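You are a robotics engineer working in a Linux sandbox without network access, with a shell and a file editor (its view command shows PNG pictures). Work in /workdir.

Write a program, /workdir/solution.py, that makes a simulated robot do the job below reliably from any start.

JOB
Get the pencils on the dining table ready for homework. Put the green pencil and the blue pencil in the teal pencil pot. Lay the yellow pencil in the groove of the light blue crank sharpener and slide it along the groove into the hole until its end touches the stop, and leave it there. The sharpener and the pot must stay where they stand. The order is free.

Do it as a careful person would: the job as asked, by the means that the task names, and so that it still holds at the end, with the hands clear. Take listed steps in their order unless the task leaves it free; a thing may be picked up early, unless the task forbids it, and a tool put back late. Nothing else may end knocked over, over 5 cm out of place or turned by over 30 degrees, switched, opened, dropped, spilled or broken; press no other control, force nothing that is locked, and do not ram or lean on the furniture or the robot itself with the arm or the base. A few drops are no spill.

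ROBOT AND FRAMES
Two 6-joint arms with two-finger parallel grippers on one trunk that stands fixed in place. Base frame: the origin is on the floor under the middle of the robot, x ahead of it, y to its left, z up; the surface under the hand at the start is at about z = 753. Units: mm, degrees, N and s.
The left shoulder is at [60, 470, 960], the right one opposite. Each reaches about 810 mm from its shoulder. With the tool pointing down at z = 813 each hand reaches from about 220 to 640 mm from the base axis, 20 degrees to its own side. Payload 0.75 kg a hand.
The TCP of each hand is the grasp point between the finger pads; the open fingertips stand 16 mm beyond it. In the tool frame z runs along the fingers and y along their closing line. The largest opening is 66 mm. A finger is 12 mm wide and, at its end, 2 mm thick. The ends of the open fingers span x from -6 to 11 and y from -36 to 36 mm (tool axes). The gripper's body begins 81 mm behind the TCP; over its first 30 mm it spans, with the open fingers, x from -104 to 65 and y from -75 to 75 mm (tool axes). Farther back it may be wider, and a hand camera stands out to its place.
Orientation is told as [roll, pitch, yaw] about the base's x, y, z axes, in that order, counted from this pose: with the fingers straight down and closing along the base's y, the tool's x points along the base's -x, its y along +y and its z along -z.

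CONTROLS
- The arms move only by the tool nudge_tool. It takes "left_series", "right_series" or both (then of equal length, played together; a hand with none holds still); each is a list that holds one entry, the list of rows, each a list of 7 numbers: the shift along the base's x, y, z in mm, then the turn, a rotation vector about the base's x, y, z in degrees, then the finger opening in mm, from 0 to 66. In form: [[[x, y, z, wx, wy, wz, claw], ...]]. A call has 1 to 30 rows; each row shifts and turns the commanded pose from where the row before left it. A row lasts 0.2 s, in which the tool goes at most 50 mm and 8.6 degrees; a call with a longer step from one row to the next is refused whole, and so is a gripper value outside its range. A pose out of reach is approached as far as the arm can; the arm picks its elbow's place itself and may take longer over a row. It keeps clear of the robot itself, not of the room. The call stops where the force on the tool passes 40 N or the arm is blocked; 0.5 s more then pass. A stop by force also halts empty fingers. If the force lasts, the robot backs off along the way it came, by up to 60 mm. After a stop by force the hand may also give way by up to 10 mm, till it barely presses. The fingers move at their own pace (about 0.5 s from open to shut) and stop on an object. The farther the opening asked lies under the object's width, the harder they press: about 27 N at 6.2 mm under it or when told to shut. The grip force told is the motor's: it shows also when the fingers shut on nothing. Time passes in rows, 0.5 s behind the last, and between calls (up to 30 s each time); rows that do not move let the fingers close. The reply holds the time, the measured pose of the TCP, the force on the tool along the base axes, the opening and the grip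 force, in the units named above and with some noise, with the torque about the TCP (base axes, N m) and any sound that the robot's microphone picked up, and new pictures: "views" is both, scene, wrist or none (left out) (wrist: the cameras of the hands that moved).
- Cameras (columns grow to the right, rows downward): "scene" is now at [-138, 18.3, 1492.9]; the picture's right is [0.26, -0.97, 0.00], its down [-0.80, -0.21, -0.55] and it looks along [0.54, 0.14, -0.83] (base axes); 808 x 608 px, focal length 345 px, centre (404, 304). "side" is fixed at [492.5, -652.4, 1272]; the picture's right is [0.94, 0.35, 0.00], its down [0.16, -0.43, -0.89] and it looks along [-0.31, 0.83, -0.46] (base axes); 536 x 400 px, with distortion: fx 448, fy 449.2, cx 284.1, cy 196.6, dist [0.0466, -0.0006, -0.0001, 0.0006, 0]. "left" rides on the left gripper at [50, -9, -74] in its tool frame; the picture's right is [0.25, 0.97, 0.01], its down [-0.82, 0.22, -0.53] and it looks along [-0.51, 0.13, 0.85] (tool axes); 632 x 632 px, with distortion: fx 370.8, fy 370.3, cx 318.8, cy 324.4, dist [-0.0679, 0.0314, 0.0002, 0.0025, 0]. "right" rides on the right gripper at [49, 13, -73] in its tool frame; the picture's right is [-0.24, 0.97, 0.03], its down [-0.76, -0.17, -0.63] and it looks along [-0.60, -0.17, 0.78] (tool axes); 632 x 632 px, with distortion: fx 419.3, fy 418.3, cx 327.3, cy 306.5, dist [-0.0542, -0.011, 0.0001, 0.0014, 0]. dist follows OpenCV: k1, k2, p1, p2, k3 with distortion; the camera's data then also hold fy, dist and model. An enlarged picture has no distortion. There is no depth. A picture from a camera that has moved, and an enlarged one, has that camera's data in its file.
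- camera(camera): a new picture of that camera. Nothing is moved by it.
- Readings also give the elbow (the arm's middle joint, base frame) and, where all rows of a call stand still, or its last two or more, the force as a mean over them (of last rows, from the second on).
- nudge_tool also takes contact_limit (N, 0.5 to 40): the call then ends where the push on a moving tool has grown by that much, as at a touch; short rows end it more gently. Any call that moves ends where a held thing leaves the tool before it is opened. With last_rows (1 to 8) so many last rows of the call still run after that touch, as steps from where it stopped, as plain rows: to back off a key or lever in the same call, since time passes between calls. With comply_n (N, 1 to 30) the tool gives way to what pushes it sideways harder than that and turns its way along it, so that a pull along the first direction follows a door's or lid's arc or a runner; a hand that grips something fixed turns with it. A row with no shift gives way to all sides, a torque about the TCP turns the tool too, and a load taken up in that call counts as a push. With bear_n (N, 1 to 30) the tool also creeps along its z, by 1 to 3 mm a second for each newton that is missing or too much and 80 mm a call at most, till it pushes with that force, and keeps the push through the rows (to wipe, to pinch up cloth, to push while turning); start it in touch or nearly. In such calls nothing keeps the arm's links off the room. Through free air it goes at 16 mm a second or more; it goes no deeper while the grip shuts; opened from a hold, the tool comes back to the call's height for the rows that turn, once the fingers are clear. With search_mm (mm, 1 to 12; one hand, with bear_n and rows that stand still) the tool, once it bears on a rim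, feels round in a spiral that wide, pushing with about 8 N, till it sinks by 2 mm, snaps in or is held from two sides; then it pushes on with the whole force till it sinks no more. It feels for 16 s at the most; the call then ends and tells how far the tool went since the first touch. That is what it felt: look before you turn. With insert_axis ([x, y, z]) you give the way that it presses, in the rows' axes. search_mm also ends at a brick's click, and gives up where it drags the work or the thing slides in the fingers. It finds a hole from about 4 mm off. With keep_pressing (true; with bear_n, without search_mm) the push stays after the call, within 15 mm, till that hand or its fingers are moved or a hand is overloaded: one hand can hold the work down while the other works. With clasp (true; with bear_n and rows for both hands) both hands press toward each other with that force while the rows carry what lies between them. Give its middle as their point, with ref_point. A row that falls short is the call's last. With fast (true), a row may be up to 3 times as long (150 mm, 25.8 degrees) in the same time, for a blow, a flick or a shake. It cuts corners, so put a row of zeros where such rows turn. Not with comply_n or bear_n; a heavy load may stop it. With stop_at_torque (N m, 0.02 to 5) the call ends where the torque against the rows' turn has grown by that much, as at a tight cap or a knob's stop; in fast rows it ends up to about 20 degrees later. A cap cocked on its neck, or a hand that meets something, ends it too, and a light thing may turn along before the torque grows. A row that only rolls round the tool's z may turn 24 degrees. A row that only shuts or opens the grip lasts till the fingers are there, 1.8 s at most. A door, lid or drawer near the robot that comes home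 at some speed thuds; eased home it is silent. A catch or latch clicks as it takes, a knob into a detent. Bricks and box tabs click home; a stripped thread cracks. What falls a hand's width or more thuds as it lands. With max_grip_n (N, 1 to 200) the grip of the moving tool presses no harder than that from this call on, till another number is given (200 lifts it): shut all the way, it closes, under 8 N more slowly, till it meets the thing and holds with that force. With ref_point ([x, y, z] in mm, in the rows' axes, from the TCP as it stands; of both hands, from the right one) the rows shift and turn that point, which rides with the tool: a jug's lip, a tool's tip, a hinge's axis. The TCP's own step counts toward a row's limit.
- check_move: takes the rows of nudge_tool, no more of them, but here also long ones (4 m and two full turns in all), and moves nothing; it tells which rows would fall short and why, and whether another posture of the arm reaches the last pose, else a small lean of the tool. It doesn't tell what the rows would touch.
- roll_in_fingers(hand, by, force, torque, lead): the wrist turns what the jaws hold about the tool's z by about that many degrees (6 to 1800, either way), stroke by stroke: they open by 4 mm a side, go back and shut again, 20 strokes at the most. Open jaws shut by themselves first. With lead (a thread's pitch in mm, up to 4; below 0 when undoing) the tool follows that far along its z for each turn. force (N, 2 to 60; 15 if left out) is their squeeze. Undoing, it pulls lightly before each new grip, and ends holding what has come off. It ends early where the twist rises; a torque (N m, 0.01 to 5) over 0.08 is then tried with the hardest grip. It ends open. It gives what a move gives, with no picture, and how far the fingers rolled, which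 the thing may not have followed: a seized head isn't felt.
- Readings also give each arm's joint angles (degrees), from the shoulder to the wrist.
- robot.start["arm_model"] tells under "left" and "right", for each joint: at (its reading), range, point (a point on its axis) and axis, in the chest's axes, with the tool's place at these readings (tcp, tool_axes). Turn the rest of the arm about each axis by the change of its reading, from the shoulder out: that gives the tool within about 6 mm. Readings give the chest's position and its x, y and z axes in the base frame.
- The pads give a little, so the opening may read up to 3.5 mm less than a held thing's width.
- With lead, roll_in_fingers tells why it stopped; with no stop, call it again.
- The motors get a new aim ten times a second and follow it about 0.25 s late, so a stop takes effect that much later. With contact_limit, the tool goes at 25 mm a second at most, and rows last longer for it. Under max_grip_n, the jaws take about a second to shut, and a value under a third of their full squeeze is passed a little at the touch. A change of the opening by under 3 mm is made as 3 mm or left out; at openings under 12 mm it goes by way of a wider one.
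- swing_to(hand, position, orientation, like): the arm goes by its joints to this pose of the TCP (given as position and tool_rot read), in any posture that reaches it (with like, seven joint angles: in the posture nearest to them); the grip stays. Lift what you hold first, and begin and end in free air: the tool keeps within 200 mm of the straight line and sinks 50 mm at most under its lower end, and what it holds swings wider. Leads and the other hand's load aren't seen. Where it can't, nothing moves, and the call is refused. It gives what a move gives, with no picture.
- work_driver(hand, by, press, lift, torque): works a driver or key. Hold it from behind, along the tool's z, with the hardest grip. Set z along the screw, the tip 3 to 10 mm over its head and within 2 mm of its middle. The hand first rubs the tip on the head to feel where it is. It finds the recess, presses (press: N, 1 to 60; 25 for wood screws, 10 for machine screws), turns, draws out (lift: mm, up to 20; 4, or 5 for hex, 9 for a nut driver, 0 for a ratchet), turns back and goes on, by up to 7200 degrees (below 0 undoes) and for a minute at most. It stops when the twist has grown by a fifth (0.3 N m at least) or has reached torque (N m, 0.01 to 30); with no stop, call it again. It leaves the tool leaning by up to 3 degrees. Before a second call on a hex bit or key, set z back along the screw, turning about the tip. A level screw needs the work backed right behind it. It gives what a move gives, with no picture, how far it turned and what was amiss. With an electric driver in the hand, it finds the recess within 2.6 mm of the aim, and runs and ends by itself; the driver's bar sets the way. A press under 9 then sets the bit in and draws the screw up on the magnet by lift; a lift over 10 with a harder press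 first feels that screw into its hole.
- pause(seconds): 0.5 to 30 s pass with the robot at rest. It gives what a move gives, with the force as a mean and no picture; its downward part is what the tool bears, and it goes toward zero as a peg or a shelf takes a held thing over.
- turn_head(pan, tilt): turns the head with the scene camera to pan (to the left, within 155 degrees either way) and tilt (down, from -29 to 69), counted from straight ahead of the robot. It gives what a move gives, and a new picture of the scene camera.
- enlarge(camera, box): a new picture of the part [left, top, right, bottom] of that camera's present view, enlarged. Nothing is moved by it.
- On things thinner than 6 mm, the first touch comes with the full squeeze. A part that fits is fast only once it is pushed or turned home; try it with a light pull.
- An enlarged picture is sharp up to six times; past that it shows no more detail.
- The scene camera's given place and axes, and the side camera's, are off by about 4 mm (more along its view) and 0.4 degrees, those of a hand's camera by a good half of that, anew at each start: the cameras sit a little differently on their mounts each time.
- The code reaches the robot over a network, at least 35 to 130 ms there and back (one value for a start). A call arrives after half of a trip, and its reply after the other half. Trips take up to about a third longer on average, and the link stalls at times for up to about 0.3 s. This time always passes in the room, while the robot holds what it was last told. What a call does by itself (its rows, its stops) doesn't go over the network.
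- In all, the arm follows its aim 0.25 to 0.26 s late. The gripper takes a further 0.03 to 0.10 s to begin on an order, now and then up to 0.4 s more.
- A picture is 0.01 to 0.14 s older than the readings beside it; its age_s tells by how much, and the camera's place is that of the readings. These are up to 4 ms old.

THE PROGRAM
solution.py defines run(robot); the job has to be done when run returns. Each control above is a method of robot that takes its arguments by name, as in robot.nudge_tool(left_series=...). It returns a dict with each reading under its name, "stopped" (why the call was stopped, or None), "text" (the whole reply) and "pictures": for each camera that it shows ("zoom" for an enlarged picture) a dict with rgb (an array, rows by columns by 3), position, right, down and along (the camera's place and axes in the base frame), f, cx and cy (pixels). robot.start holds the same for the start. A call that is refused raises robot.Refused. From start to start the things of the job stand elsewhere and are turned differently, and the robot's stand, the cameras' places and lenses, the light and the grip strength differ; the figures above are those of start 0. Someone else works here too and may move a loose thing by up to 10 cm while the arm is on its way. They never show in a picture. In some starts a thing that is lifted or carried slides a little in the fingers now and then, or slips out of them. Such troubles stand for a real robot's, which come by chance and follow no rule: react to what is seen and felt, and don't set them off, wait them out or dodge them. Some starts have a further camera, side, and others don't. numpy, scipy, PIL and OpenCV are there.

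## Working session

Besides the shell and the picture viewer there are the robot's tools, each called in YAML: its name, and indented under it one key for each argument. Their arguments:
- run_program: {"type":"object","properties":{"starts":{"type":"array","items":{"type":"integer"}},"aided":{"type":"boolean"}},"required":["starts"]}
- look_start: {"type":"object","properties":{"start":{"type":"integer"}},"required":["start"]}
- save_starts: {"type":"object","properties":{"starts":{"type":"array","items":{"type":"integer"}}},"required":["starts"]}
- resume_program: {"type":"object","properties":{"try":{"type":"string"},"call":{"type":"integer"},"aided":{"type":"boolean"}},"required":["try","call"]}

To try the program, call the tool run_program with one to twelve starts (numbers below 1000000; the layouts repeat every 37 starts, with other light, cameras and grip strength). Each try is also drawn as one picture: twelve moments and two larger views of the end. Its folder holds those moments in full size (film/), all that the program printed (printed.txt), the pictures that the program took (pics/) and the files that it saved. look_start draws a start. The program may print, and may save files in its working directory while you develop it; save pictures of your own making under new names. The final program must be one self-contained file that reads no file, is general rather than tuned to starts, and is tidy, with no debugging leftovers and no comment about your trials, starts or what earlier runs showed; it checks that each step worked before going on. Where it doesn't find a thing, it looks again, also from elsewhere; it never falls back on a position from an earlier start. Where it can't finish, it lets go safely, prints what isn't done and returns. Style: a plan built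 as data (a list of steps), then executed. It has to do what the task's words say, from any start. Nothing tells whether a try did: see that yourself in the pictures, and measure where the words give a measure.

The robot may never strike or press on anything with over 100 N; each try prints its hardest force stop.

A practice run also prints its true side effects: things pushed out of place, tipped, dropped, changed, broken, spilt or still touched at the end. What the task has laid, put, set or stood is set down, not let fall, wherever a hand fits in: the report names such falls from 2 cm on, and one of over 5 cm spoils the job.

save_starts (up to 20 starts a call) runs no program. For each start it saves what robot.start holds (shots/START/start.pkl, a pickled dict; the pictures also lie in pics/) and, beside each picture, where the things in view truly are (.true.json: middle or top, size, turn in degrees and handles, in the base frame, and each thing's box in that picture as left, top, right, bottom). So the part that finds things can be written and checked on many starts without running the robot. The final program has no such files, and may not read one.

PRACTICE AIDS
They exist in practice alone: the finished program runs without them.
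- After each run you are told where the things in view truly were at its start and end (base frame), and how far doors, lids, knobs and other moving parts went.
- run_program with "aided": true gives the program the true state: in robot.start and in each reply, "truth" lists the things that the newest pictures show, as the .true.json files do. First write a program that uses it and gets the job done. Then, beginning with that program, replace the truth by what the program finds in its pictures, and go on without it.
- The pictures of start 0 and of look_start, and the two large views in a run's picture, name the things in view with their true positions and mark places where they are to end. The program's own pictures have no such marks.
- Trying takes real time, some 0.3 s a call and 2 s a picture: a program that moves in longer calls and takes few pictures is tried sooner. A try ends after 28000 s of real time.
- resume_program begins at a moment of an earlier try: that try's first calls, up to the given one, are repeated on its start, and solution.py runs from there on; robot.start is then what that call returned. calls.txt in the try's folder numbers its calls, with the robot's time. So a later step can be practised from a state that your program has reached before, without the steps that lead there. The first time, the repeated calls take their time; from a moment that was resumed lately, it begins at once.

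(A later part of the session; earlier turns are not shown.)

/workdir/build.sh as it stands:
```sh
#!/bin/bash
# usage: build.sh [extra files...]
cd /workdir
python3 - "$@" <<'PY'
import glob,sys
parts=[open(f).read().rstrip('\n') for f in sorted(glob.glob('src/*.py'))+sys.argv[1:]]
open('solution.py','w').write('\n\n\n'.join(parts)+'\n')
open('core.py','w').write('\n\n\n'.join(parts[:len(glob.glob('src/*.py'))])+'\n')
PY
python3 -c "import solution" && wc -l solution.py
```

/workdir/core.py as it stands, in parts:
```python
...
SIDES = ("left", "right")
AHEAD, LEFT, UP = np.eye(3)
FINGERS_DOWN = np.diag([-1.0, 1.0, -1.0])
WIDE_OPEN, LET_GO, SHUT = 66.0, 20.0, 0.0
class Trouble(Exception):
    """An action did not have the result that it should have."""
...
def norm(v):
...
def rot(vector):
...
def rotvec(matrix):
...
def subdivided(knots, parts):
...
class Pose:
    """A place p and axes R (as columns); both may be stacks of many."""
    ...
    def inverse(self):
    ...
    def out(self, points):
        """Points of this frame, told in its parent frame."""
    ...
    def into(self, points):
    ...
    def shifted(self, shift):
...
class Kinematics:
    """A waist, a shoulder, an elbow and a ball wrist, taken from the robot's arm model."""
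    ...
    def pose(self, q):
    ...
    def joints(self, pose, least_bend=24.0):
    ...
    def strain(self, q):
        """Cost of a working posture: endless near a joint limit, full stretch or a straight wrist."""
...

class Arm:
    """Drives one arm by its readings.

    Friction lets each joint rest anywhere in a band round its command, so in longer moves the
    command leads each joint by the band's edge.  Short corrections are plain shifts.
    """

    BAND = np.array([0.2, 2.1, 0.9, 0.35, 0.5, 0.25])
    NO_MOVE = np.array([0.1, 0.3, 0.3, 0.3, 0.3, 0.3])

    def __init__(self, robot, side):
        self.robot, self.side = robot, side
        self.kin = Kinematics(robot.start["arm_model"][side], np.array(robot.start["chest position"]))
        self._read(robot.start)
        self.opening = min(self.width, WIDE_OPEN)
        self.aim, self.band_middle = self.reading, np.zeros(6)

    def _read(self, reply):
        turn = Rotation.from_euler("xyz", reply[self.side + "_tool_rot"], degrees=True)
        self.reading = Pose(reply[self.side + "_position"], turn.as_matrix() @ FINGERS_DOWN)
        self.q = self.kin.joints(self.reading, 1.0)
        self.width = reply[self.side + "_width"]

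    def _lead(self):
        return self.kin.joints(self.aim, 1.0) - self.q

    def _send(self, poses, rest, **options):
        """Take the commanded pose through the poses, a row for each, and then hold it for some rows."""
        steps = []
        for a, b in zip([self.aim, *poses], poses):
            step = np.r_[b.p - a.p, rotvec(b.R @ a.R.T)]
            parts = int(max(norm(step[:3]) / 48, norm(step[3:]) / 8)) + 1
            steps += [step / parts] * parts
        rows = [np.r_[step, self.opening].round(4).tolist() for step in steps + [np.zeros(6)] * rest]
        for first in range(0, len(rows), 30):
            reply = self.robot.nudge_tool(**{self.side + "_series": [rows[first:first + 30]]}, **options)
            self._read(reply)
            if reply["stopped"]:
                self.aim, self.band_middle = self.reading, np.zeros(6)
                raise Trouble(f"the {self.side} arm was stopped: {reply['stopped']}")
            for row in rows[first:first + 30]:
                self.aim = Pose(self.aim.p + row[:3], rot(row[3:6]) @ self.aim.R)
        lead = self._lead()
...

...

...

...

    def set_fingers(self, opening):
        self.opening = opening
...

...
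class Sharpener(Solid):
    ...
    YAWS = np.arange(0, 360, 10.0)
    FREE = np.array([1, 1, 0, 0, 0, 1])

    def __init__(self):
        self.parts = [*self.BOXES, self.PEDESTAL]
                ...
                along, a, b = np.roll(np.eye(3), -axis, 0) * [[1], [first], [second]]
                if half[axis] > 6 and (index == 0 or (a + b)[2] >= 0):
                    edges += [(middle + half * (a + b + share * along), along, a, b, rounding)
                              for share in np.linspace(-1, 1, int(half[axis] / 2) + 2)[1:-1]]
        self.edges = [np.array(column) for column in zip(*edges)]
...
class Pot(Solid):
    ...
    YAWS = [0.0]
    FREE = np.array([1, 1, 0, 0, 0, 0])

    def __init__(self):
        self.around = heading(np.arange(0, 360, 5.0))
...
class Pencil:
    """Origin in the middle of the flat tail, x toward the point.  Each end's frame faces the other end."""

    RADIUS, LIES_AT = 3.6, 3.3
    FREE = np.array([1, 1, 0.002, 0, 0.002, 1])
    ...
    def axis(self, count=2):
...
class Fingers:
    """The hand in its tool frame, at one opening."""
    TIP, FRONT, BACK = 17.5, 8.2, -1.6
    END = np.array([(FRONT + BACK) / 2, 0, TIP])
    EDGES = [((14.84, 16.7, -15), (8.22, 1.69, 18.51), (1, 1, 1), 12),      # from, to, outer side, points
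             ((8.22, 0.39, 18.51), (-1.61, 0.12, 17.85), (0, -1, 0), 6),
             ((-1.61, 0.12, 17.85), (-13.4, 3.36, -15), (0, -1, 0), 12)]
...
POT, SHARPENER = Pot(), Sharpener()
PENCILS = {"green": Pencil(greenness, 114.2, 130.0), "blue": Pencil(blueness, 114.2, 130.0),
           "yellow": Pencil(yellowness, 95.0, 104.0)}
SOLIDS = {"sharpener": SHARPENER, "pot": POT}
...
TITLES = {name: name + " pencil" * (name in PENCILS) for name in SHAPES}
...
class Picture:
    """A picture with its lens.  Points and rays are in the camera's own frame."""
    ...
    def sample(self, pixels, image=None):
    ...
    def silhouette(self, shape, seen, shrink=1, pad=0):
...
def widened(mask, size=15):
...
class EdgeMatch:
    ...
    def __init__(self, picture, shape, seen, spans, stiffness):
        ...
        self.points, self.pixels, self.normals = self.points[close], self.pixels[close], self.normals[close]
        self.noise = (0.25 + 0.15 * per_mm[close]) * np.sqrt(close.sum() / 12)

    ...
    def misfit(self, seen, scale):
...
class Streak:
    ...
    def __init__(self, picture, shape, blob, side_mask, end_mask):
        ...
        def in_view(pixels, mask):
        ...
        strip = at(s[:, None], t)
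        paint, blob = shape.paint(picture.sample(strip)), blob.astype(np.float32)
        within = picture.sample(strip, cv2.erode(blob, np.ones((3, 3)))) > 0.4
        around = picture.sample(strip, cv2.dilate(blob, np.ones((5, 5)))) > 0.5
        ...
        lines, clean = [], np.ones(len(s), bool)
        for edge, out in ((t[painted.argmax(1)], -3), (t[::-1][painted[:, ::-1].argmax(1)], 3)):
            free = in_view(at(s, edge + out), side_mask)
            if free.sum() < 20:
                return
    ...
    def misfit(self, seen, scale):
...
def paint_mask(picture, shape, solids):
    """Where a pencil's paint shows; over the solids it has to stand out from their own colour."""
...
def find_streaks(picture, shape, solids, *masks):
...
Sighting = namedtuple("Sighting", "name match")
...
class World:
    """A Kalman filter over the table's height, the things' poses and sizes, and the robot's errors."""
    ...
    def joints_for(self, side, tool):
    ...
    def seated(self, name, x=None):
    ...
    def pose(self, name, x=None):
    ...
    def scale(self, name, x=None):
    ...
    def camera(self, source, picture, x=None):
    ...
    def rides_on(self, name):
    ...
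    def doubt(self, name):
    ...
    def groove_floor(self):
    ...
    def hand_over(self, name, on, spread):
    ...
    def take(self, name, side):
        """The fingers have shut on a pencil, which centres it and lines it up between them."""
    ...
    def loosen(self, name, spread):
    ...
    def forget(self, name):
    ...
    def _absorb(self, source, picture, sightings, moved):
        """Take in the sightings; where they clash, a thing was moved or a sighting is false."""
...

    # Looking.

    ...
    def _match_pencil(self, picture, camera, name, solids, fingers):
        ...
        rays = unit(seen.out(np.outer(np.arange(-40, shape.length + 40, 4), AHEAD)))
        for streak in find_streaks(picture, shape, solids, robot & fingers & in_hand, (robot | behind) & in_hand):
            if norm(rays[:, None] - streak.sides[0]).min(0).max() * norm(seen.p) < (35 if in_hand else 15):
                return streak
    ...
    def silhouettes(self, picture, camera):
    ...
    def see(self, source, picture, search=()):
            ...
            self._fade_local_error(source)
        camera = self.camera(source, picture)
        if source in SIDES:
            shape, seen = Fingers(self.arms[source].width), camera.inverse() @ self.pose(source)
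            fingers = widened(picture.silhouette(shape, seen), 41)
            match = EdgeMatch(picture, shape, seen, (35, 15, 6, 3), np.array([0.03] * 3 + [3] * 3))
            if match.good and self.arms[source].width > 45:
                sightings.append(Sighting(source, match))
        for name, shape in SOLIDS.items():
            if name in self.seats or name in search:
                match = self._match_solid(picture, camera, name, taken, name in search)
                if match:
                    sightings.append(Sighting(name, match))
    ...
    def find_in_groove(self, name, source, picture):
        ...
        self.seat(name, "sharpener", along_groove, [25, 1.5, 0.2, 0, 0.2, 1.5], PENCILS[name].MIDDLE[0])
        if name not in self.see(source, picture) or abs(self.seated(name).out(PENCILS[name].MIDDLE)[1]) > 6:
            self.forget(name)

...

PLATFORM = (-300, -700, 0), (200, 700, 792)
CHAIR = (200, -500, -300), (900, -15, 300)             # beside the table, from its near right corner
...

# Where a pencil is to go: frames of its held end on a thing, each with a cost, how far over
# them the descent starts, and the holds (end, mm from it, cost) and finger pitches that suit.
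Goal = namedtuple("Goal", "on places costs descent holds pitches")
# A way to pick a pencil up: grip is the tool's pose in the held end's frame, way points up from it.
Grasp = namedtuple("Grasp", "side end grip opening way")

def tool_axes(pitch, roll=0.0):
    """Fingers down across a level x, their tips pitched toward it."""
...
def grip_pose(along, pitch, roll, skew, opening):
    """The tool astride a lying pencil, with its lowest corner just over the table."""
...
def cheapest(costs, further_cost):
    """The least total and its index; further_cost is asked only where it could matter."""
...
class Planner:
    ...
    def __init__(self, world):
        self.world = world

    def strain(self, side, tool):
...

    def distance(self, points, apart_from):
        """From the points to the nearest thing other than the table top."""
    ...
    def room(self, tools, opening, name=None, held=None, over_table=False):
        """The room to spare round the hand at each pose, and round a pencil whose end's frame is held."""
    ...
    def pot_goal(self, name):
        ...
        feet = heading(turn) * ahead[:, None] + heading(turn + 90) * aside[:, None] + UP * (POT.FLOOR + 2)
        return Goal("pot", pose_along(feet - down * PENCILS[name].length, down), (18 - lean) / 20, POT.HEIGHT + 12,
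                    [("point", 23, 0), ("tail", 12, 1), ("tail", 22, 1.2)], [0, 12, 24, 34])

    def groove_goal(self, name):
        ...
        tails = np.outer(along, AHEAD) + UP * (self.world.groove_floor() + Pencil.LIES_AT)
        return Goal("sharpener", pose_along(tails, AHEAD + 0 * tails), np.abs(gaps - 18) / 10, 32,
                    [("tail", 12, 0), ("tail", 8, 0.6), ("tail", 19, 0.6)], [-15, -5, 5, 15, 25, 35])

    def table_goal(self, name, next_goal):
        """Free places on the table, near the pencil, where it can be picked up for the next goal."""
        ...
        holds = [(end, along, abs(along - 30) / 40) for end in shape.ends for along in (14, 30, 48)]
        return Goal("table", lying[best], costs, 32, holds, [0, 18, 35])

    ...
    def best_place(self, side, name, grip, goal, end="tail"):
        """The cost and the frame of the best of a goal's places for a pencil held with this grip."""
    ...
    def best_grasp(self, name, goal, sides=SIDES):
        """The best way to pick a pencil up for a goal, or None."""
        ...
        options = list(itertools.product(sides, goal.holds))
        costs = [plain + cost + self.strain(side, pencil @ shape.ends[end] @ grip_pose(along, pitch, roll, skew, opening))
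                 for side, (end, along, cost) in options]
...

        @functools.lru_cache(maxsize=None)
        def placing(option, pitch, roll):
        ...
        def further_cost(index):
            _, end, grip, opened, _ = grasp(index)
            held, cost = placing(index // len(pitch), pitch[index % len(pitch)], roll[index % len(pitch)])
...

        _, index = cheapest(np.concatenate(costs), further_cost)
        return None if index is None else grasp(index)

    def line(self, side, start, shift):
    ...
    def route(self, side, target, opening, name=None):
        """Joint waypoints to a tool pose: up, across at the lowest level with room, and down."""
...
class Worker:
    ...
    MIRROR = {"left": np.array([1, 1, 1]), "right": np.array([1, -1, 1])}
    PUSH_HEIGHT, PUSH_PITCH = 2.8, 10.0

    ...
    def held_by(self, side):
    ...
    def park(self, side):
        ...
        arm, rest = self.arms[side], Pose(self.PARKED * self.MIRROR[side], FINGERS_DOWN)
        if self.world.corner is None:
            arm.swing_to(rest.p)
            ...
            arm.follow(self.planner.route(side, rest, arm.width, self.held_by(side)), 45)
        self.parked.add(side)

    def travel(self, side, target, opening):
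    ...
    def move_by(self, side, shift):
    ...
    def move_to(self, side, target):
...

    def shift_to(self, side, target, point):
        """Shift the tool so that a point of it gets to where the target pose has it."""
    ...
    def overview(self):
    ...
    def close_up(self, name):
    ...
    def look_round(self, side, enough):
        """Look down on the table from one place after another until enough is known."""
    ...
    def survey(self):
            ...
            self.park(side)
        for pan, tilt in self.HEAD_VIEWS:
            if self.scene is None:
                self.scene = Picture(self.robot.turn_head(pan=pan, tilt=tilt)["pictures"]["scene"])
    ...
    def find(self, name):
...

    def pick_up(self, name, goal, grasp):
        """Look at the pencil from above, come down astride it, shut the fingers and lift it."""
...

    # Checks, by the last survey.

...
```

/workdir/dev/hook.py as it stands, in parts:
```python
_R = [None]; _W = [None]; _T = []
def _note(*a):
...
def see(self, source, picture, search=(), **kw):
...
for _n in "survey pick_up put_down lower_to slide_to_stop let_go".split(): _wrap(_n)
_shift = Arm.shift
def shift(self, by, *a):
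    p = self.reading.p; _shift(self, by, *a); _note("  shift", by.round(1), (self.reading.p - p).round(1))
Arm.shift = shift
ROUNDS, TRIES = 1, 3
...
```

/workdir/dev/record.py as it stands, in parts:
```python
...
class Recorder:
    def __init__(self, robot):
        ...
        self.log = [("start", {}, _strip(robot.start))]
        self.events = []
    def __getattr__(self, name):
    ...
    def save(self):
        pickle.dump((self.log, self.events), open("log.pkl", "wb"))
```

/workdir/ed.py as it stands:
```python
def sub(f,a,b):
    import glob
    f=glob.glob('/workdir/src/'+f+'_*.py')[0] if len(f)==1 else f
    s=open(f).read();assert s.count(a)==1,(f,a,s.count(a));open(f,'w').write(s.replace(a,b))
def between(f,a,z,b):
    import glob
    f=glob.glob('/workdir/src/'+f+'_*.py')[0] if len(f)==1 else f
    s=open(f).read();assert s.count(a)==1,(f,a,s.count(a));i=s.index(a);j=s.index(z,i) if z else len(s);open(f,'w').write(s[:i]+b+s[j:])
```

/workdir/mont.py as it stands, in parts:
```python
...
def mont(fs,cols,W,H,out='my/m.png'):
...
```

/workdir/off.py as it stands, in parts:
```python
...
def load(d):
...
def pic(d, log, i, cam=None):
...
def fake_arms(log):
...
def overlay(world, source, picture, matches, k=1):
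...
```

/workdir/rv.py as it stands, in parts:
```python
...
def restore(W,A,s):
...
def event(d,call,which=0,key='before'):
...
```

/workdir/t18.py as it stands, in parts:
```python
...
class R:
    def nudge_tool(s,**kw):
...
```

View /workdir/my/m.png

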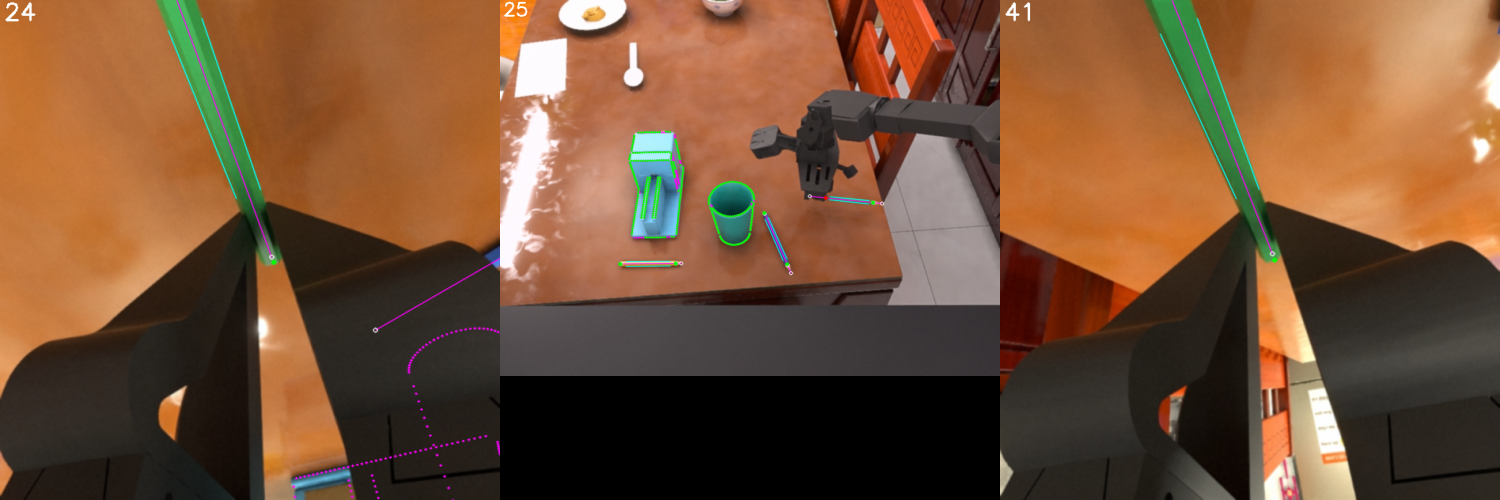

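```bash
cd /workdir && cat > e2.py <<'E'
from ed import *
between('b','class Arm:',None,'''class Arm:
    """Drives one arm by its readings.

    Friction lets each joint rest anywhere in a band round its command, so the command leads each
    joint by that band's edge.  The shoulder needs more lead to lift the farther the arm reaches.
    """

    LEAD_FORTH = np.array([0.15, -0.15, 0.25, 0.15, 0.2, 0.25])
    LEAD_BACK = np.array([-0.15, 0, -0.9, -0.3, -0.45, -0.25])
    LEAD_BACK_PER_MM = np.array([0, -1 / 180, 0, 0, 0, 0])
    NO_MOVE = np.array([0.1, 0.3, 0.3, 0.3, 0.3, 0.3])

    def __init__(self, robot, side):
        self.robot, self.side = robot, side
        self.kin = Kinematics(robot.start["arm_model"][side], np.array(robot.start["chest position"]))
        self._read(robot.start)
        self.aim, self.opening = self.reading, min(self.width, WIDE_OPEN)

    def _read(self, reply):
        turn = Rotation.from_euler("xyz", reply[self.side + "_tool_rot"], degrees=True)
        self.reading = Pose(reply[self.side + "_position"], turn.as_matrix() @ FINGERS_DOWN)
        self.q = self.kin.joints(self.reading, 1.0)
        self.width = reply[self.side + "_width"]

    def _check(self, reply):
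        self._read(reply)
        if reply["stopped"]:
            self.aim = self.reading
            raise Trouble(f"the {self.side} arm was stopped: {reply['stopped']}")
        return reply

    def _lead(self):
        return self.kin.joints(self.aim, 1.0) - self.q

    def _band(self, q):
        reach = norm((self.kin.pose(q).out(self.kin.wrist_in_tool) - self.kin.shoulder)[:2])
        return self.LEAD_BACK + self.LEAD_BACK_PER_MM * reach, self.LEAD_FORTH

    def _send(self, poses, rest, **options):
        """Take the commanded pose through the poses, a row for each, and then hold it for some rows."""
        steps = []
        for a, b in zip([self.aim, *poses], poses):
            step = np.r_[b.p - a.p, rotvec(b.R @ a.R.T)]
            parts = int(max(norm(step[:3]) / 48, norm(step[3:]) / 8)) + 1
            steps += [step / parts] * parts
        rows = [np.r_[step, self.opening].round(4).tolist() for step in steps + [np.zeros(6)] * rest]
        for first in range(0, len(rows), 30):
            part = rows[first:first + 30]
            reply = self._check(self.robot.nudge_tool(**{self.side + "_series": [part]}, **options))
            for row in part:
                self.aim = Pose(self.aim.p + row[:3], rot(row[3:6]) @ self.aim.R)
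        return reply

    def swing_to(self, pose):
        """Go to a pose in free air, which also makes the commanded pose known."""
        turn = Rotation.from_matrix(pose.R @ FINGERS_DOWN).as_euler("xyz", degrees=True)
        posture = np.insert(self.kin.joints(pose), 2, 0)
        self._check(self.robot.swing_to(hand=self.side, position=pose.p.tolist(), orientation=turn.tolist(),
                                        like=posture.tolist()))
        self.aim = pose

    def follow(self, waypoints, step):
        """Go through joint waypoints at up to step mm a row, easing in and out."""
        fine = subdivided([self.q, *waypoints], 8)
        poses = self.kin.pose(fine)
        turns = norm(rotvec(poses.R[1:] @ np.swapaxes(poses.R[:-1], 1, 2)))
        rows = np.maximum(norm(np.diff(poses.p, axis=0)) / step, turns / min(6.0, step / 2))
        rows = np.r_[0, np.cumsum(rows + 1e-6)]
        count = int(np.ceil(rows[-1])) + 2
        speed = np.minimum(np.minimum(np.arange(1, count + 1), np.arange(count, 0, -1)), 3)
        passed, way, lead, commands = self.q, np.zeros(6), self._lead(), []
        for row in np.cumsum(speed) / speed.sum() * rows[-1]:
            q, soon = np.array([np.interp([row, row + 1], rows, joint) for joint in fine.T]).T
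            moves = np.abs(soon - passed) > self.NO_MOVE
            way, passed = np.where(moves, np.sign(soon - passed), way), np.where(moves, soon, passed)
            commands.append(self.kin.pose(q + np.select([way < 0, way > 0], self._band(q), lead)))
        self._send(commands, rest=1)

    def inch(self, q):
        """A short, slow move.  A joint that turns round first takes up most of its band."""
        (back, forth), lead = self._band(q), self._lead()
        spare = 0.1 * (forth - back)
        lead = np.where(q > self.q, np.maximum(lead, forth - spare), np.minimum(lead, back + 2 * spare))
        count = int(norm(self.kin.pose(q).p - self.reading.p) / 3) + 2
        self._send([self.kin.pose(between + lead) for between in np.linspace(self.q, q, count)], rest=1)

    def set_fingers(self, opening):
        self.opening = opening
        self._send([], rest=5)

    def picture(self):
        return Picture(self._send([], rest=1, views="wrist")["pictures"][self.side])
''')
sub('c','''                if half[axis] > 6 and (index == 0 or (a + b)[2] >= 0):''','''                if half[axis] > 2 and (index == 0 or (a + b)[2] >= 0):''')
sub('c','int(half[axis] / 2) + 2)[1:-1]','int(half[axis] / 1.5) + 3)[1:-1]')
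sub('c','''    FREE = np.array([1, 1, 0, 0, 0, 1])
''','''    FREE = np.array([1, 1, 0, 0, 0, 1])
    TOLERANCE = 0.15
''')
sub('c','''    FREE = np.array([1, 1, 0, 0, 0, 0])
''','''    FREE = np.array([1, 1, 0, 0, 0, 0])
    TOLERANCE = 0.5
''')
sub('c','''    END = np.array([(FRONT + BACK) / 2, 0, TIP])
''','''    END = np.array([(FRONT + BACK) / 2, 0, TIP])
    TOLERANCE = 0.15
''')
sub('d','(0.25 + 0.15 * per_mm[close])','(0.25 + shape.TOLERANCE * per_mm[close])')
sub('e','''        for streak in find_streaks(picture, shape, solids, robot & fingers & in_hand, (robot | behind) & in_hand):
''','''        blends_in = behind & (shape.paint is not yellowness)
        masks = ((robot & fingers) | blends_in) & in_hand, (robot | behind) & in_hand
        for streak in find_streaks(picture, shape, solids, *masks):
''')
sub('e','''        if name not in self.see(source, picture) or abs(self.seated(name).out(PENCILS[name].MIDDLE)[1]) > 6:
''','''        camera = self.camera(source, picture)
        streak = self._match_pencil(picture, camera, name, self.silhouettes(picture, camera), False)
        fits = streak and self._absorb(source, picture, [Sighting(name, streak)], set())
        if not fits or abs(self.seated(name).out(PENCILS[name].MIDDLE)[1]) > 6:
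''')
sub('f','PLATFORM = (-300, -700, 0), (200, 700, 792)','PLATFORM = (-300, -700, 0), (200, 700, 818)            # with the gap that the robot keeps from it')
sub('f','''Grasp = namedtuple("Grasp", "side end grip opening way")''','''Grasp = namedtuple("Grasp", "side end grip opening way cost")''')
sub('f','''        self.world = world
''','''        self.world, self.failed_grasps = world, []
''')
between('f','''        costs = [plain + cost + self.strain(side, pencil @''','        @functools','''        costs = []
        for side, (end, along, cost) in options:
            tools = pencil @ shape.ends[end] @ grip_pose(along, pitch, roll, skew, opening)
            costs.append(plain + cost + self.strain(side, tools) + self.wariness(side, tools))

        def grasp(index, cost=None):
            (side, (end, along, _)), i = options[index // len(pitch)], index % len(pitch)
            return Grasp(side, end, grip_pose(along, pitch[i], roll[i], skew[i], opening[i]), opening[i], way, cost)

''')
sub('f','_, end, grip, opened, _ = grasp(index)','end, grip, opened = grasp(index)[1:4]')
sub('f','''        _, index = cheapest(np.concatenate(costs), further_cost)
        return None if index is None else grasp(index)''','''        cost, index = cheapest(np.concatenate(costs), further_cost)
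        return None if index is None else grasp(index, cost)''')
sub('f','''    def distance(self, points, apart_from):''','''    def wariness(self, side, tools):
        """A cost for poses like those of grasps that have failed."""
        return sum(2 * np.exp(-(norm(tools.p - failed.p) / 30) ** 2 - (norm(rotvec(tools.R @ failed.R.T)) / 12) ** 2)
                   for hand, failed in self.failed_grasps if hand == side)

    def distance(self, points, apart_from):''')
between('g','''        if self.world.corner is None:''','        self.parked.add','''        if self.world.corner is not None:
            arm.follow(self.planner.route(side, rest, arm.width, self.held_by(side)), 40)
        arm.swing_to(rest)
''')
between('g','    def shift_to(','    # Looking.','''    def inch_to(self, side, target):
        self.arms[side].inch(self.world.joints_for(side, target))

    def lower_to(self, side, target, point):
        """The last millimetres down, until a point of the tool is there or held up; give the gap left."""
        def gap():
            return (self.world.pose(side).out(point) - target.out(point))[2]

        unmet = 0.0
        for share in (0.4, 0, 0, 0, 0):
            if gap() < 0.4 or unmet > 3:
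                break
            wanted = share * gap()
            self.inch_to(side, target.shifted(UP * wanted))
            unmet += max(gap() - wanted - 4 * share, 0)
        return gap()

''')
sub('g','''        for pan, tilt in self.HEAD_VIEWS:
''','''        for name, shape in SOLIDS.items():
            world.loosen(name, shape.FREE)
        for pan, tilt in self.HEAD_VIEWS:
''')
between('g','    def pick_up(','    # Checks, by','''    def view(self, name, grasp):
        """Look at a pencil from above, with the hand turned as it will be for the grasp."""
        world, shape, side = self.world, PENCILS[name], grasp.side
        self.look_round(side, lambda: world.doubt(("mount", side)) < 1.3)
        facing = (world.pose(name) @ shape.ends[grasp.end] @ grasp.grip).R
        self.travel(side, Pose(world.pose(name).out(shape.MIDDLE), facing) @ Pose([15, 0, -185]), WIDE_OPEN)
        self.look(side, name)
        world.see("scene", self.overview(), search=SOLIDS)

    def pick_up(self, name, grasp):
        """Come down astride the pencil, shut the fingers and lift it."""
        world, shape, side, arm = self.world, PENCILS[name], grasp.side, self.arms[grasp.side]

        def astride(gap):
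            return (world.pose(name) @ shape.ends[grasp.end] @ grasp.grip).shifted(gap * grasp.way)

        self.travel(side, astride(45), grasp.opening)
        self.look(side, name)
        for gap in (24, 11):
            self.inch_to(side, astride(gap))
            self.look(side, name, needed=False)
        if self.planner.room(astride(0), grasp.opening, name) < -2:
            raise Trouble(f"the hand has no room at the {TITLES[name]}")
        if self.lower_to(side, astride(0), Fingers.END) > 4:
            raise Trouble(f"something holds the {side} hand up")
        arm.set_fingers(SHUT)
        if not arm.holds_pencil():
            raise Trouble(f"the fingers missed the {TITLES[name]}")
        world.take(name, side)
        self.move_by(side, 32 * grasp.way)
        self.look(side, name)

    def put_down(self, name, goal):
        """Carry the held pencil over its place, lower it until it rests and let it go."""
        world, shape, side = self.world, PENCILS[name], self.world.rides_on(name)
        end = "tail" if world.seated(name).R[0, 0] > 0 else "point"
        watched = [goal.on] if goal.on in SOLIDS else []

        def grip():
            return (world.seated(name) @ shape.ends[end]).inverse()

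        def over(gap):
            return (world.pose(goal.on) @ place @ grip()).shifted(UP * gap)

        def aside():
            wanted = world.pose(goal.on) @ place @ shape.ends[end]
            return norm((wanted.out(shape.axis()) - world.pose(name).out(shape.axis()))[:, :2]).max()

        def look():
            self.look(side, *watched, needed=False)
            if not self.arms[side].holds_pencil():
                raise Trouble(f"the {TITLES[name]} has slipped out of the fingers")

        world.see("scene", self.overview(), search=SOLIDS)
        for _ in range(3):
            planned, (_, place) = grip(), self.planner.best_place(side, name, grip(), goal, end)
            if place is None:
                raise Trouble(f"the {TITLES[name]} has no place in reach")
            self.travel(side, over(goal.descent), SHUT)
            look()
            self.close_up(name)
            if norm(rotvec(grip().R @ planned.R.T)) < 5:
                break
        for gap in goal.halts:
            self.inch_to(side, over(gap))
            look()
            if aside() < goal.play:
                break
        else:
            raise Trouble(f"the {TITLES[name]} does not come in line with its place")
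        if gap > 20:
            self.arms[side].follow(self.planner.line(side, over(gap), UP * (15 - gap)), 10)
        if self.lower_to(side, over(0), world.seated(name).out(shape.MIDDLE)) > 3 + goal.play:
            raise Trouble(f"something holds the {TITLES[name]} up")
        self.arms[side].set_fingers(LET_GO)
        world.hand_over(name, goal.on, 3 * Pencil.FREE)
        self.move_by(side, -40 * world.pose(side).R[:, 2])

    def bring(self, name, goal):
        """Take a pencil to a goal, or to a handier place on the table if it lies badly for that."""
        self.find(name)
        if self.world.rides_on(name) == goal.on:
            return
        grasp = self.planner.best_grasp(name, goal)
        if grasp is None:
            goal = self.planner.table_goal(name, goal)
            grasp = self.planner.best_grasp(name, goal)
        if grasp is None:
            raise Trouble(f"no hand can get at the {TITLES[name]}")
        lying = self.world.pose(name)
        try:
            self.view(name, grasp)
            grasp = self.planner.best_grasp(name, goal, [grasp.side]) or grasp
            self.pick_up(name, grasp)
        except Trouble:
            self.planner.failed_grasps.append((grasp.side, lying @ PENCILS[name].ends[grasp.end] @ grasp.grip))
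            raise
        self.put_down(name, goal)

    def stand_in_pot(self, name):
        self.bring(name, self.planner.pot_goal(name))

    def lay_in_groove(self, name):
        self.bring(name, self.planner.groove_goal(name))

    def slide_to_stop(self, name):
        """Push the pencil's tail with shut fingers, in short steps, until it goes no farther."""
        world, shape = self.world, PENCILS[name]
        tip = np.array([Fingers.FRONT, 0, Fingers.TIP])
        home = SHARPENER.STOP * world.scale("sharpener") - shape.length * world.scale(name)

        def pushing(x, rise=0.0):
            at = Pose([x, 0, world.groove_floor() + self.PUSH_HEIGHT + rise], tool_axes(self.PUSH_PITCH))
            return world.pose("sharpener") @ at @ Pose(-tip)

        def tail():
            return world.seated(name).p[0]

        def tip_at():
            at = world.pose("sharpener").into(world.pose(side).out(tip))
            return at - UP * (world.groove_floor() + self.PUSH_HEIGHT)

        side = min(SIDES, key=lambda side: self.planner.strain(side, pushing(home)))
        self.travel(side, pushing(SHARPENER.MOUTH - 5, 45), SHUT)
        self.look(side, "sharpener", name)
        first = min(tail(), SHARPENER.MOUTH)
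        self.move_to(side, pushing(first - 24, 18))
        for back, rise in ((16, 7), (9, 1.5)):
            self.inch_to(side, pushing(first - back, rise))
            self.look(side, name)
        in_vain = 0.0
        for _ in range(40):
            at, before = tip_at(), tail()
            step = np.clip((home - before) / 2, 1.0, 6.0)
            if at[0] + step > SHARPENER.MOUTH - 1 > at[0] and (abs(at[1]) > 2 or abs(at[2]) > 2.2):
                raise Trouble("the fingertips are not in line with the groove")
            self.inch_to(side, pushing(at[0] + step))
            world.loosen(name, [8, 1, 0, 0, 0, 1])
            world.loosen("sharpener", [0.5, 0.2, 0, 0, 0, 0.1])
            self.look(side, name, *["sharpener"] * int(at[0] + step > SHARPENER.MOUTH - 10))
            stuck = tail() - before < 0.3 and tip_at()[0] > tail() - 2.5
            in_vain = in_vain + step if stuck else 0.0
            if in_vain >= (2.9 if tail() > home - 3 else 9):
                break
        self.move_by(side, world.pose("sharpener").R @ [-28, 0, 14])
        world.loosen(name, [2, 1, 0, 0, 0, 1])
        self.look(side, "sharpener", name, needed=False)
        if not in_vain or tail() < home - 4:
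            raise Trouble(f"the {TITLES[name]} sticks {home - tail():.0f} mm short of the stop")
        self.stopped_at[name] = tail()

    def let_go(self):
        """Back the hands off whatever they are at, and lay down what they hold."""
        world = self.world
        for side, arm in self.arms.items():
            name, lift = self.held_by(side), 35
            if name and not arm.holds_pencil():
                world.forget(name)
                name = None
            if side in self.parked or world.corner is None:
                continue
            if name:
                over_pot = world.pose("pot").into(world.pose(name).out(PENCILS[name].axis(10)))
                if norm(over_pot[:, :2]).min() < POT.RIM:
                    lift = max(lift, POT.HEIGHT + 20 - over_pot[:, 2].min())
            elif arm.opening == SHUT and arm.width > 2.5:
                arm.set_fingers(min(arm.width + 10, WIDE_OPEN))
            self.move_by(side, UP * lift)
            if name:
                arm.swing_to(arm.reading)
                self.put_down(name, self.planner.table_goal(name, self.planner.pot_goal(name)))

''')
sub('b','''    def set_fingers(''','''    def holds_pencil(self):
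        return 2.5 < self.width < 9

    def set_fingers(''')
sub('g','PUSH_HEIGHT, PUSH_PITCH = 2.8, 10.0','PUSH_HEIGHT, PUSH_PITCH = 3.3, 6.0')
sub('f','''# Where a pencil is to go: frames of its held end on a thing, each with a cost, how far over
# them the descent starts, and the holds (end, mm from it, cost) and finger pitches that suit.
Goal = namedtuple("Goal", "on places costs descent holds pitches")''','''# Where a pencil is to go: frames of its held end on a thing, each with a cost; the holds (end,
# mm from it, cost) and finger pitches that suit; how far over its place the descent starts, the
# heights at which it may halt to line the pencil up, and how far aside the pencil may then be.
Goal = namedtuple("Goal", "on places costs holds pitches descent halts play")''')
sub('f','''(18 - lean) / 20, POT.HEIGHT + 12,
                    [("point", 23, 0), ("tail", 12, 1), ("tail", 22, 1.2)], [0, 12, 24, 34])''','''(18 - lean) / 20,
                    holds=[("point", 23, 0), ("tail", 12, 1), ("tail", 22, 1.2)], pitches=[0, 12, 24, 34],
                    descent=110, halts=[102, 98, 95], play=6)''')
sub('f',''' / 10, 32,
                    [("tail", 12, 0), ("tail", 8, 0.6), ("tail", 19, 0.6)], [-15, -5, 5, 15, 25, 35])''',''' / 10,
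                    holds=[("tail", 12, 0), ("tail", 8, 0.6), ("tail", 19, 0.6)], pitches=[-15, -5, 5, 15, 25, 35],
                    descent=32, halts=[17, 14, 12, 11, 11], play=1.6)''')
sub('f','costs, 32, holds, [0, 18, 35])','costs, holds, pitches=[0, 18, 35], descent=32, halts=[15, 12], play=8)')
sub('dev/hook.py','''_shift = Arm.shift
def shift(self, by, *a):
    p = self.reading.p; _shift(self, by, *a); _note("  shift", by.round(1), (self.reading.p - p).round(1))
Arm.shift = shift''','''_inch = Arm.inch
def inch(self, q):
    p = self.reading.p; q0 = self.q; _inch(self, q); _note("  inch", (self.kin.pose(q).p - p).round(1), "miss", (self.reading.p - self.kin.pose(q).p).round(1))
    _R[0].inches.append((q0, q, self.q, self._lead()))
Arm.inch = inch''')
sub('dev/record.py','self.events = []','self.events = []; self.inches = []')
sub('dev/record.py','''open("log.pkl", "wb"))''','''open("log.pkl", "wb")); pickle.dump(self.inches, open("inches.pkl", "wb"))''')
E
python3 e2.py && ./build.sh dev/record.py dev/hook.py && python3 rv.py -400 011_start3 36 180 191 188 && python3 t14.py
```

```text
1758 solution.py
36 right ['pot', 'green'] ['pot', 'green'] s(0.4 -1.2 3.2 |0.1) p(0.2 -0.6 3.2) g(-16.7 1.8 20.3 |-5.6) b(0.0 -0.3 2.5 |-0.6) y(0.8 -0.7 2.5 |0.1)
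180 left ['sharpener', 'yellow'] ['sharpener', 'yellow'] s(0.3 -1.2 4.0 |0.2) p(-0.0 -0.9 4.0) g(8.1 6.2 4.6 |47.7) b(-0.0 0.2 3.3 |-0.0) y(0.9 -0.8 3.5 |-0.0)
191 left ['yellow'] ['yellow'] s(0.1 -1.1 4.1 |0.2) p(-0.2 -0.8 4.1) g(8.0 6.3 4.6 |47.7) y(0.4 -0.7 3.4 |0.3) b(-0.5 0.2 3.4 |-0.1)
188 scene ['pot', 'blue'] ['pot', 'blue'] s(0.2 -1.2 4.0 |0.2) p(-0.1 -0.8 4.0) g(8.0 6.3 4.5 |47.7) y(0.5 -0.7 3.2 |0.3) b(-0.4 0.1 3.3 |-0.1)
0 g: r point 23 sk0 r0 p12 o20 0.1s | b: None -> r point 48 sk0 r10 p0 o20 4.4s | y: l tail 19 sk10 r10 p15 o20 1.1s
1 g: r point 23 sk0 r0 p12 o20 0.0s | b: r point 23 sk0 r0 p0 o20 0.3s | y: None -> l point 30 sk0 r0 p35 o20 1.0s
2 g: l point 23 sk0 r0 p12 o20 0.0s | b: r tail 12 sk0 r0 p12 o20 0.1s | y: l tail 12 sk0 r0 p5 o20 0.8s
3 g: r point 23 sk-10 r0 p0 o20 0.5s | b: r tail 12 sk0 r0 p0 o20 0.1s | y: l tail 12 sk0 r0 p-5 o20 0.7s
4 g: l point 23 sk0 r0 p12 o20 0.1s | b: r point 23 sk-10 r0 p0 o20 0.4s | y: l tail 12 sk10 r0 p-15 o20 0.7s
5 g: r point 23 sk0 r0 p24 o20 0.0s | b: r point 23 sk0 r0 p12 o20 0.0s | y: l tail 12 sk10 r0 p15 o14 1.2s
6 g: l tail 12 sk0 r0 p0 o20 0.1s | b: r point 23 sk-10 r0 p12 o20 0.6s | y: l tail 12 sk0 r0 p5 o20 0.7s
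7 g: r point 23 sk0 r0 p12 o20 0.0s | b: r tail 12 sk0 r0 p34 o20 0.3s | y: l tail 19 sk0 r0 p-15 o20 0.2s
8 g: r point 23 sk0 r0 p12 o20 0.0s | b: r tail 12 sk0 r10 p0 o20 0.6s | y: l tail 12 sk-10 r10 p-15 o20 1.2s
9 g: l tail 22 sk0 r0 p24 o20 0.1s | b: r point 23 sk0 r0 p12 o20 0.0s | y: l tail 8 sk-10 r0 p25 o20 1.1s
10 g: r point 23 sk0 r10 p0 o20 0.8s | b: r tail 12 sk10 r0 p12 o20 0.5s | y: l tail 12 sk0 r0 p5 o20 0.7s
11 g: l point 23 sk0 r0 p12 o20 0.0s | b: l point 23 sk0 r0 p34 o20 0.0s | y: l tail 19 sk-20 r-10 p-15 o20 1.9s
12 g: l tail 22 sk10 r-10 p0 o14 2.8s | b: r point 23 sk0 r0 p12 o20 0.0s | y: l tail 8 sk-10 r-10 p15 o20 2.5s
13 g: r point 23 sk0 r0 p0 o20 0.2s | b: r tail 12 sk0 r0 p34 o20 0.2s | y: l tail 12 sk10 r0 p5 o20 0.6s
14 g: r tail 12 sk0 r0 p0 o20 0.3s | b: r tail 12 sk0 r0 p12 o20 0.1s | y: l tail 12 sk0 r0 p5 o20 0.8s
15 g: l point 23 sk0 r0 p12 o20 0.2s | b: r point 23 sk0 r0 p12 o20 0.0s | y: l tail 12 sk0 r0 p5 o20 0.7s
16 g: r point 23 sk-10 r0 p0 o20 0.2s | b: r tail 22 sk-10 r0 p12 o20 0.4s | y: l tail 12 sk0 r0 p-5 o20 0.8s
17 g: r tail 12 sk0 r0 p12 o20 0.3s | b: l tail 12 sk-10 r0 p12 o20 0.6s | y: l tail 12 sk0 r0 p15 o20 0.7s
18 g: l point 23 sk0 r0 p12 o20 0.1s | b: r point 23 sk0 r10 p12 o20 0.8s | y: l tail 12 sk0 r0 p-15 o20 0.6s
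19 g: r point 23 sk0 r0 p0 o20 0.4s | b: r point 23 sk0 r0 p12 o20 0.1s | y: l tail 19 sk-10 r0 p-5 o20 1.8s
```

```bash
cd /workdir && cat > t21.py <<'E'
from rv import *
d='runs/011_start3';ims=[]
for c in (34,36):
    W,e,p,log=event(d,c,-1);cam=W.camera('right',p);S=W.silhouettes(p,cam);m=W.see('right',p)
    ims+=[overlay(W,'right',p,m,2)[:760,300:800],cv2.cvtColor(paint_mask(p,PENCILS['green'],S)[:380,150:400]*255,cv2.COLOR_GRAY2BGR)]
mont(ims,4,350,530)
E
python3 t21.py
```

```text
(no output)
```

View /workdir/my/m.png

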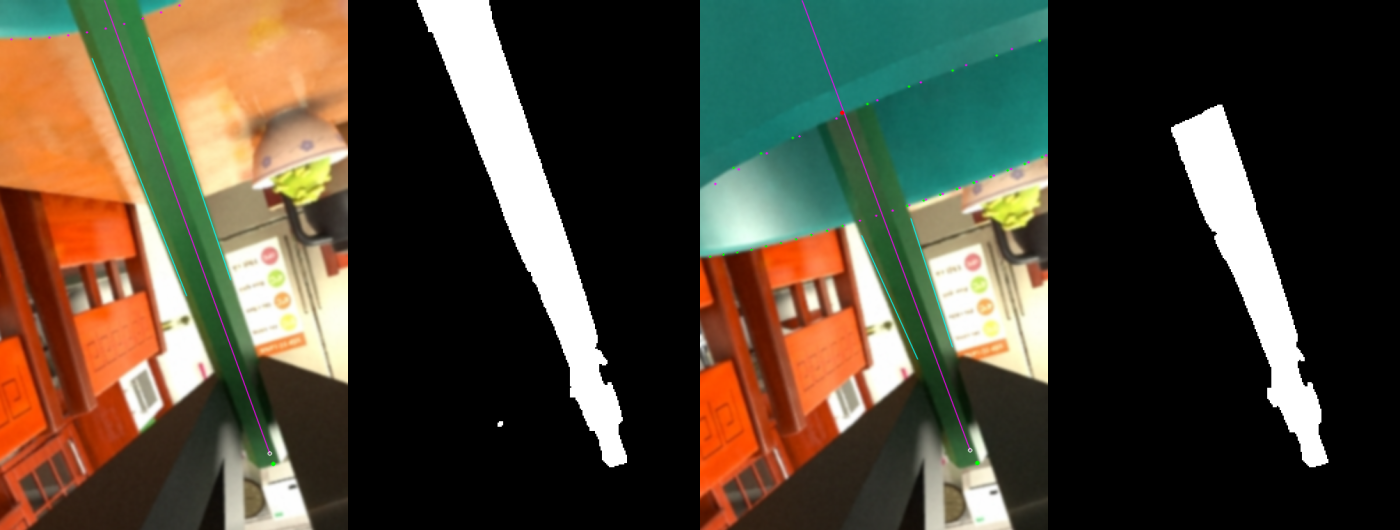

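```bash
cd /workdir && cat > t22.py <<'E'
from rv import *
R={}
for d,lo,hi in [(a.split(':')[0],*map(int,a.split(':')[1:])) for a in sys.argv[1:]]:
    d='runs/'+d;log,ev=load(d);A=fake_arms(log);W=World(A);done=set()
    for e in ev:
        if not lo<=e['call']<=hi or e['source']=='scene' or e['call'] in done: continue
        done.add(e['call']);restore(W,A,e['after' if not any(s[0] in SIDES for s in e['before']['seats'].values()) else 'before']);s=e['source'];p=pic(d,log,e['call'],s);cam=W.camera(s,p);S=W.silhouettes(p,cam)
        f=widened(p.silhouette(Fingers(A[s].width),cam.inverse()@W.pose(s)),41)
        for n in PENCILS:
            if n in e['found']:
                m=W._match_pencil(p,cam,n,S,f);k=(n,'hand' if W.rides_on(n) in SIDES else W.rides_on(n))
                R.setdefault(k,[]).append(np.r_[e['call'],m.misfit(cam.inverse()@W.pose(n),1)[:4]] if m else np.r_[e['call'],[np.nan]*4])
for k,v in R.items():
    v=np.array(v);print(k,len(v),np.isnan(v[:,1]).sum(),np.nanmean(v[:,1:],0),np.nanstd(v[:,1:],0),[(int(r[0]),r[1:][np.abs(r[1:]).argmax()].round(1).item()) for r in v if np.abs(r[1:]).max()>3])
E
python3 t22.py 011_start3:1:36 011_start3:51:200 010_start3:1:200; python3 - <<'E'
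from ed import *
sub('d','''        paint, blob = shape.paint(picture.sample(strip)), blob.astype(np.float32)
''','''        colours = picture.sample(strip)
        paint, blob = shape.paint(colours), blob.astype(np.float32)
''')
sub('d','''        for edge, out in ((t[painted.argmax(1)], -3), (t[::-1][painted[:, ::-1].argmax(1)], 3)):
            free = in_view(at(s, edge + out), side_mask)
''','''        contrast = norm(np.gradient(cv2.blur(colours, (5, 9)), axis=1))[used]
        facet = 0.35 * (t[1] - t[0]) * painted.sum(1, keepdims=True)
        for edge, out in ((t[painted.argmax(1)], -1), (t[::-1][painted[:, ::-1].argmax(1)], 1)):
            past = (t - edge[:, None]) * out           # a glossy outer facet may not look painted
            edge = t[(contrast * ((past > -1.5) & (past < facet))).argmax(1)]
            free = in_view(at(s, edge + 3 * out), side_mask)
''')
E
./build.sh dev/record.py dev/hook.py; python3 t22.py 011_start3:1:36 011_start3:51:200 010_start3:1:200
```

```text
('green', 'table') 12 0 [-0.07 -0.15  0.45  0.15] [0.41 0.32 0.26 0.47] []
('blue', 'table') 22 0 [-0.    0.21  0.4   0.2 ] [0.25 0.29 0.26 0.32] []
('green', 'hand') 13 0 [-0.28 -0.84  0.58  0.76] [1.11 2.02 0.39 3.34] [(36, 6.6), (82, 3.5), (87, -8.7)]
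('yellow', 'table') 13 0 [-0.05 -0.02  1.54 -0.2 ] [0.25 0.23 0.15 0.34] []
('yellow', 'hand') 20 0 [-0.3  -0.03  1.21 -0.62] [1.06 0.81 0.15 0.75] []
('yellow', 'sharpener') 12 0 [-0.32  0.06  1.01 -2.02] [0.2  0.15 0.26 0.99] [(122, -3.5), (196, -3.5)]
('blue', 'hand') 7 0 [ 2.38  2.58 -0.46 -0.13] [5.04 4.75 2.57 0.61] [(74, 14.7)]
1763 solution.py
('green', 'table') 12 0 [-0.05 -0.15  0.65  0.01] [0.56 0.49 0.33 0.15] []
('blue', 'table') 22 0 [ 0.1   0.19  0.59 -0.26] [0.57 0.45 0.41 0.83] []
('green', 'hand') 13 2 [-0.21 -0.04  0.87  0.05] [0.71 0.61 0.03 0.35] []
('yellow', 'table') 13 0 [-0.2  -0.09  0.76  0.34] [0.22 0.28 0.21 0.48] []
('yellow', 'hand') 20 0 [-0.63 -0.52  1.24  0.2 ] [1.6  1.57 0.76 0.26] [(183, -6.2)]
('yellow', 'sharpener') 12 0 [-0.63 -0.59  1.47 -0.37] [0.81 0.96 1.04 0.37] [(122, 4.6)]
('blue', 'hand') 7 0 [ 2.1   2.32 -0.15 -0.13] [4.82 4.6  2.84 0.54] [(74, 13.8)]
```

```bash
cd /workdir && python3 - <<'E'
from ed import *
sub('d','(contrast * ((past > -1.5) & (past < facet))).argmax(1)','(contrast * np.select([past < -1.5, past < 2, past < facet], [0, 1, 0.45])).argmax(1)')
sub('c','RADIUS, LIES_AT = 3.6, 3.3','RADIUS, LIES_AT = 3.9, 3.45')
E
./build.sh dev/record.py dev/hook.py; python3 t22.py 011_start3:1:36 011_start3:51:200 010_start3:1:200
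```

```text
1763 solution.py
('green', 'table') 12 0 [-0.05 -0.15  0.13  0.01] [0.55 0.5  0.19 0.16] []
('blue', 'table') 22 0 [ 0.1   0.18 -0.   -0.26] [0.57 0.45 0.37 0.83] []
('green', 'hand') 13 1 [-0.52 -0.68  0.18 -0.46] [1.23 2.13 0.12 2.17] [(87, -7.6)]
('yellow', 'table') 13 0 [-0.2  -0.09  0.24  0.34] [0.22 0.28 0.14 0.48] []
('yellow', 'hand') 20 0 [-0.35 -0.21  0.37  0.21] [1.06 0.87 0.1  0.28] []
('yellow', 'sharpener') 12 0 [-0.42 -0.32  0.42 -0.22] [0.69 0.77 0.44 0.2 ] []
('blue', 'hand') 7 0 [ 2.11  2.32 -0.85 -0.15] [4.82 4.6  2.83 0.55] [(74, 13.8)]
```

run_program:
  starts: [3,2]
  aided: true

```text
start 3: the program ran to its end; ended at 355 s after 228 calls; force stops 0; side effects: none; picture: runs/014_start3/film.png
truly, at the start (base frame, mm): coloured pencil middle [407.0, -142.0, 758.0], turned -99.0 degrees; pencil pot middle [357.0, 55.0, 802.0], turned -144.0 degrees; coloured pencil middle [332.0, -21.0, 758.0], turned -160.0 degrees; pencil middle [290.0, 195.0, 758.0], turned -90.0 degrees; sharpener bore top [404.0, 198.0, 804.0], turned -89.0 degrees; crank pencil sharpener middle [426.0, 199.0, 804.0], turned -89.0 degrees; sharpener crank middle [531.0, 202.0, 795.0], turned to -0.0 degrees (shut 0.0, open 360.0)
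truly, at the end (base frame, mm): coloured pencil middle [375.0, 51.0, 820.0], turned -173.0 degrees; pencil pot middle [357.0, 55.0, 802.0], turned -144.0 degrees; coloured pencil middle [367.0, 48.0, 820.0], turned 0.0 degrees; pencil middle [434.0, 201.0, 808.0], turned 1.0 degrees; sharpener bore top [436.0, 199.0, 804.0], turned -89.0 degrees; crank pencil sharpener middle [458.0, 200.0, 804.0], turned -89.0 degrees
truly, parts that move: sharpener crank turns from 0 (shut) to 360 (open) degrees: -0 at the start, -0 to -0 on the way, -0 at the end
put the green pencil in the pot
put the blue pencil in the pot
lay the yellow pencil in the groove
slide the yellow pencil to the stop
  the yellow pencil sticks 5 mm short of the stop
slide the yellow pencil to the stop
  the yellow pencil sticks 5 mm short of the stop
slide the yellow pencil to the stop
  the yellow pencil sticks 5 mm short of the stop
Not done: slide the yellow pencil to the stop

start 2: the program ran to its end; ended at 363 s after 242 calls; force stops 0; side effects: none; picture: runs/014_start2/film.png
truly, at the start (base frame, mm): coloured pencil middle [387.0, -180.0, 754.0], turned -174.0 degrees; pencil pot middle [433.0, -21.0, 798.0], turned 35.0 degrees; coloured pencil middle [289.0, -10.0, 754.0], turned 82.0 degrees; pencil middle [302.0, 125.0, 754.0], turned -8.0 degrees; sharpener bore top [439.0, 143.0, 800.0], turned -73.0 degrees; crank pencil sharpener middle [459.0, 150.0, 800.0], turned -73.0 degrees; sharpener crank middle [560.0, 181.0, 790.0], turned to -0.0 degrees (shut 0.0, open 360.0)
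truly, at the end (base frame, mm): coloured pencil middle [437.0, -10.0, 813.0], turned 93.0 degrees; pencil pot middle [432.0, -21.0, 798.0], turned 33.0 degrees; coloured pencil middle [440.0, -32.0, 814.0], turned -14.0 degrees; pencil middle [471.0, 154.0, 804.0], turned 17.0 degrees; sharpener bore top [474.0, 154.0, 800.0], turned -73.0 degrees
truly, parts that move: sharpener crank turns from 0 (shut) to 360 (open) degrees: -0 at the start, -0 to -0 on the way, -0 at the end
put the green pencil in the pot
  the green pencil is not where it was
put the green pencil in the pot
put the blue pencil in the pot
lay the yellow pencil in the groove
slide the yellow pencil to the stop
  the yellow pencil sticks 5 mm short of the stop
slide the yellow pencil to the stop
  the yellow pencil sticks 5 mm short of the stop
slide the yellow pencil to the stop
  the yellow pencil sticks 5 mm short of the stop
Not done: slide the yellow pencil to the stop
```

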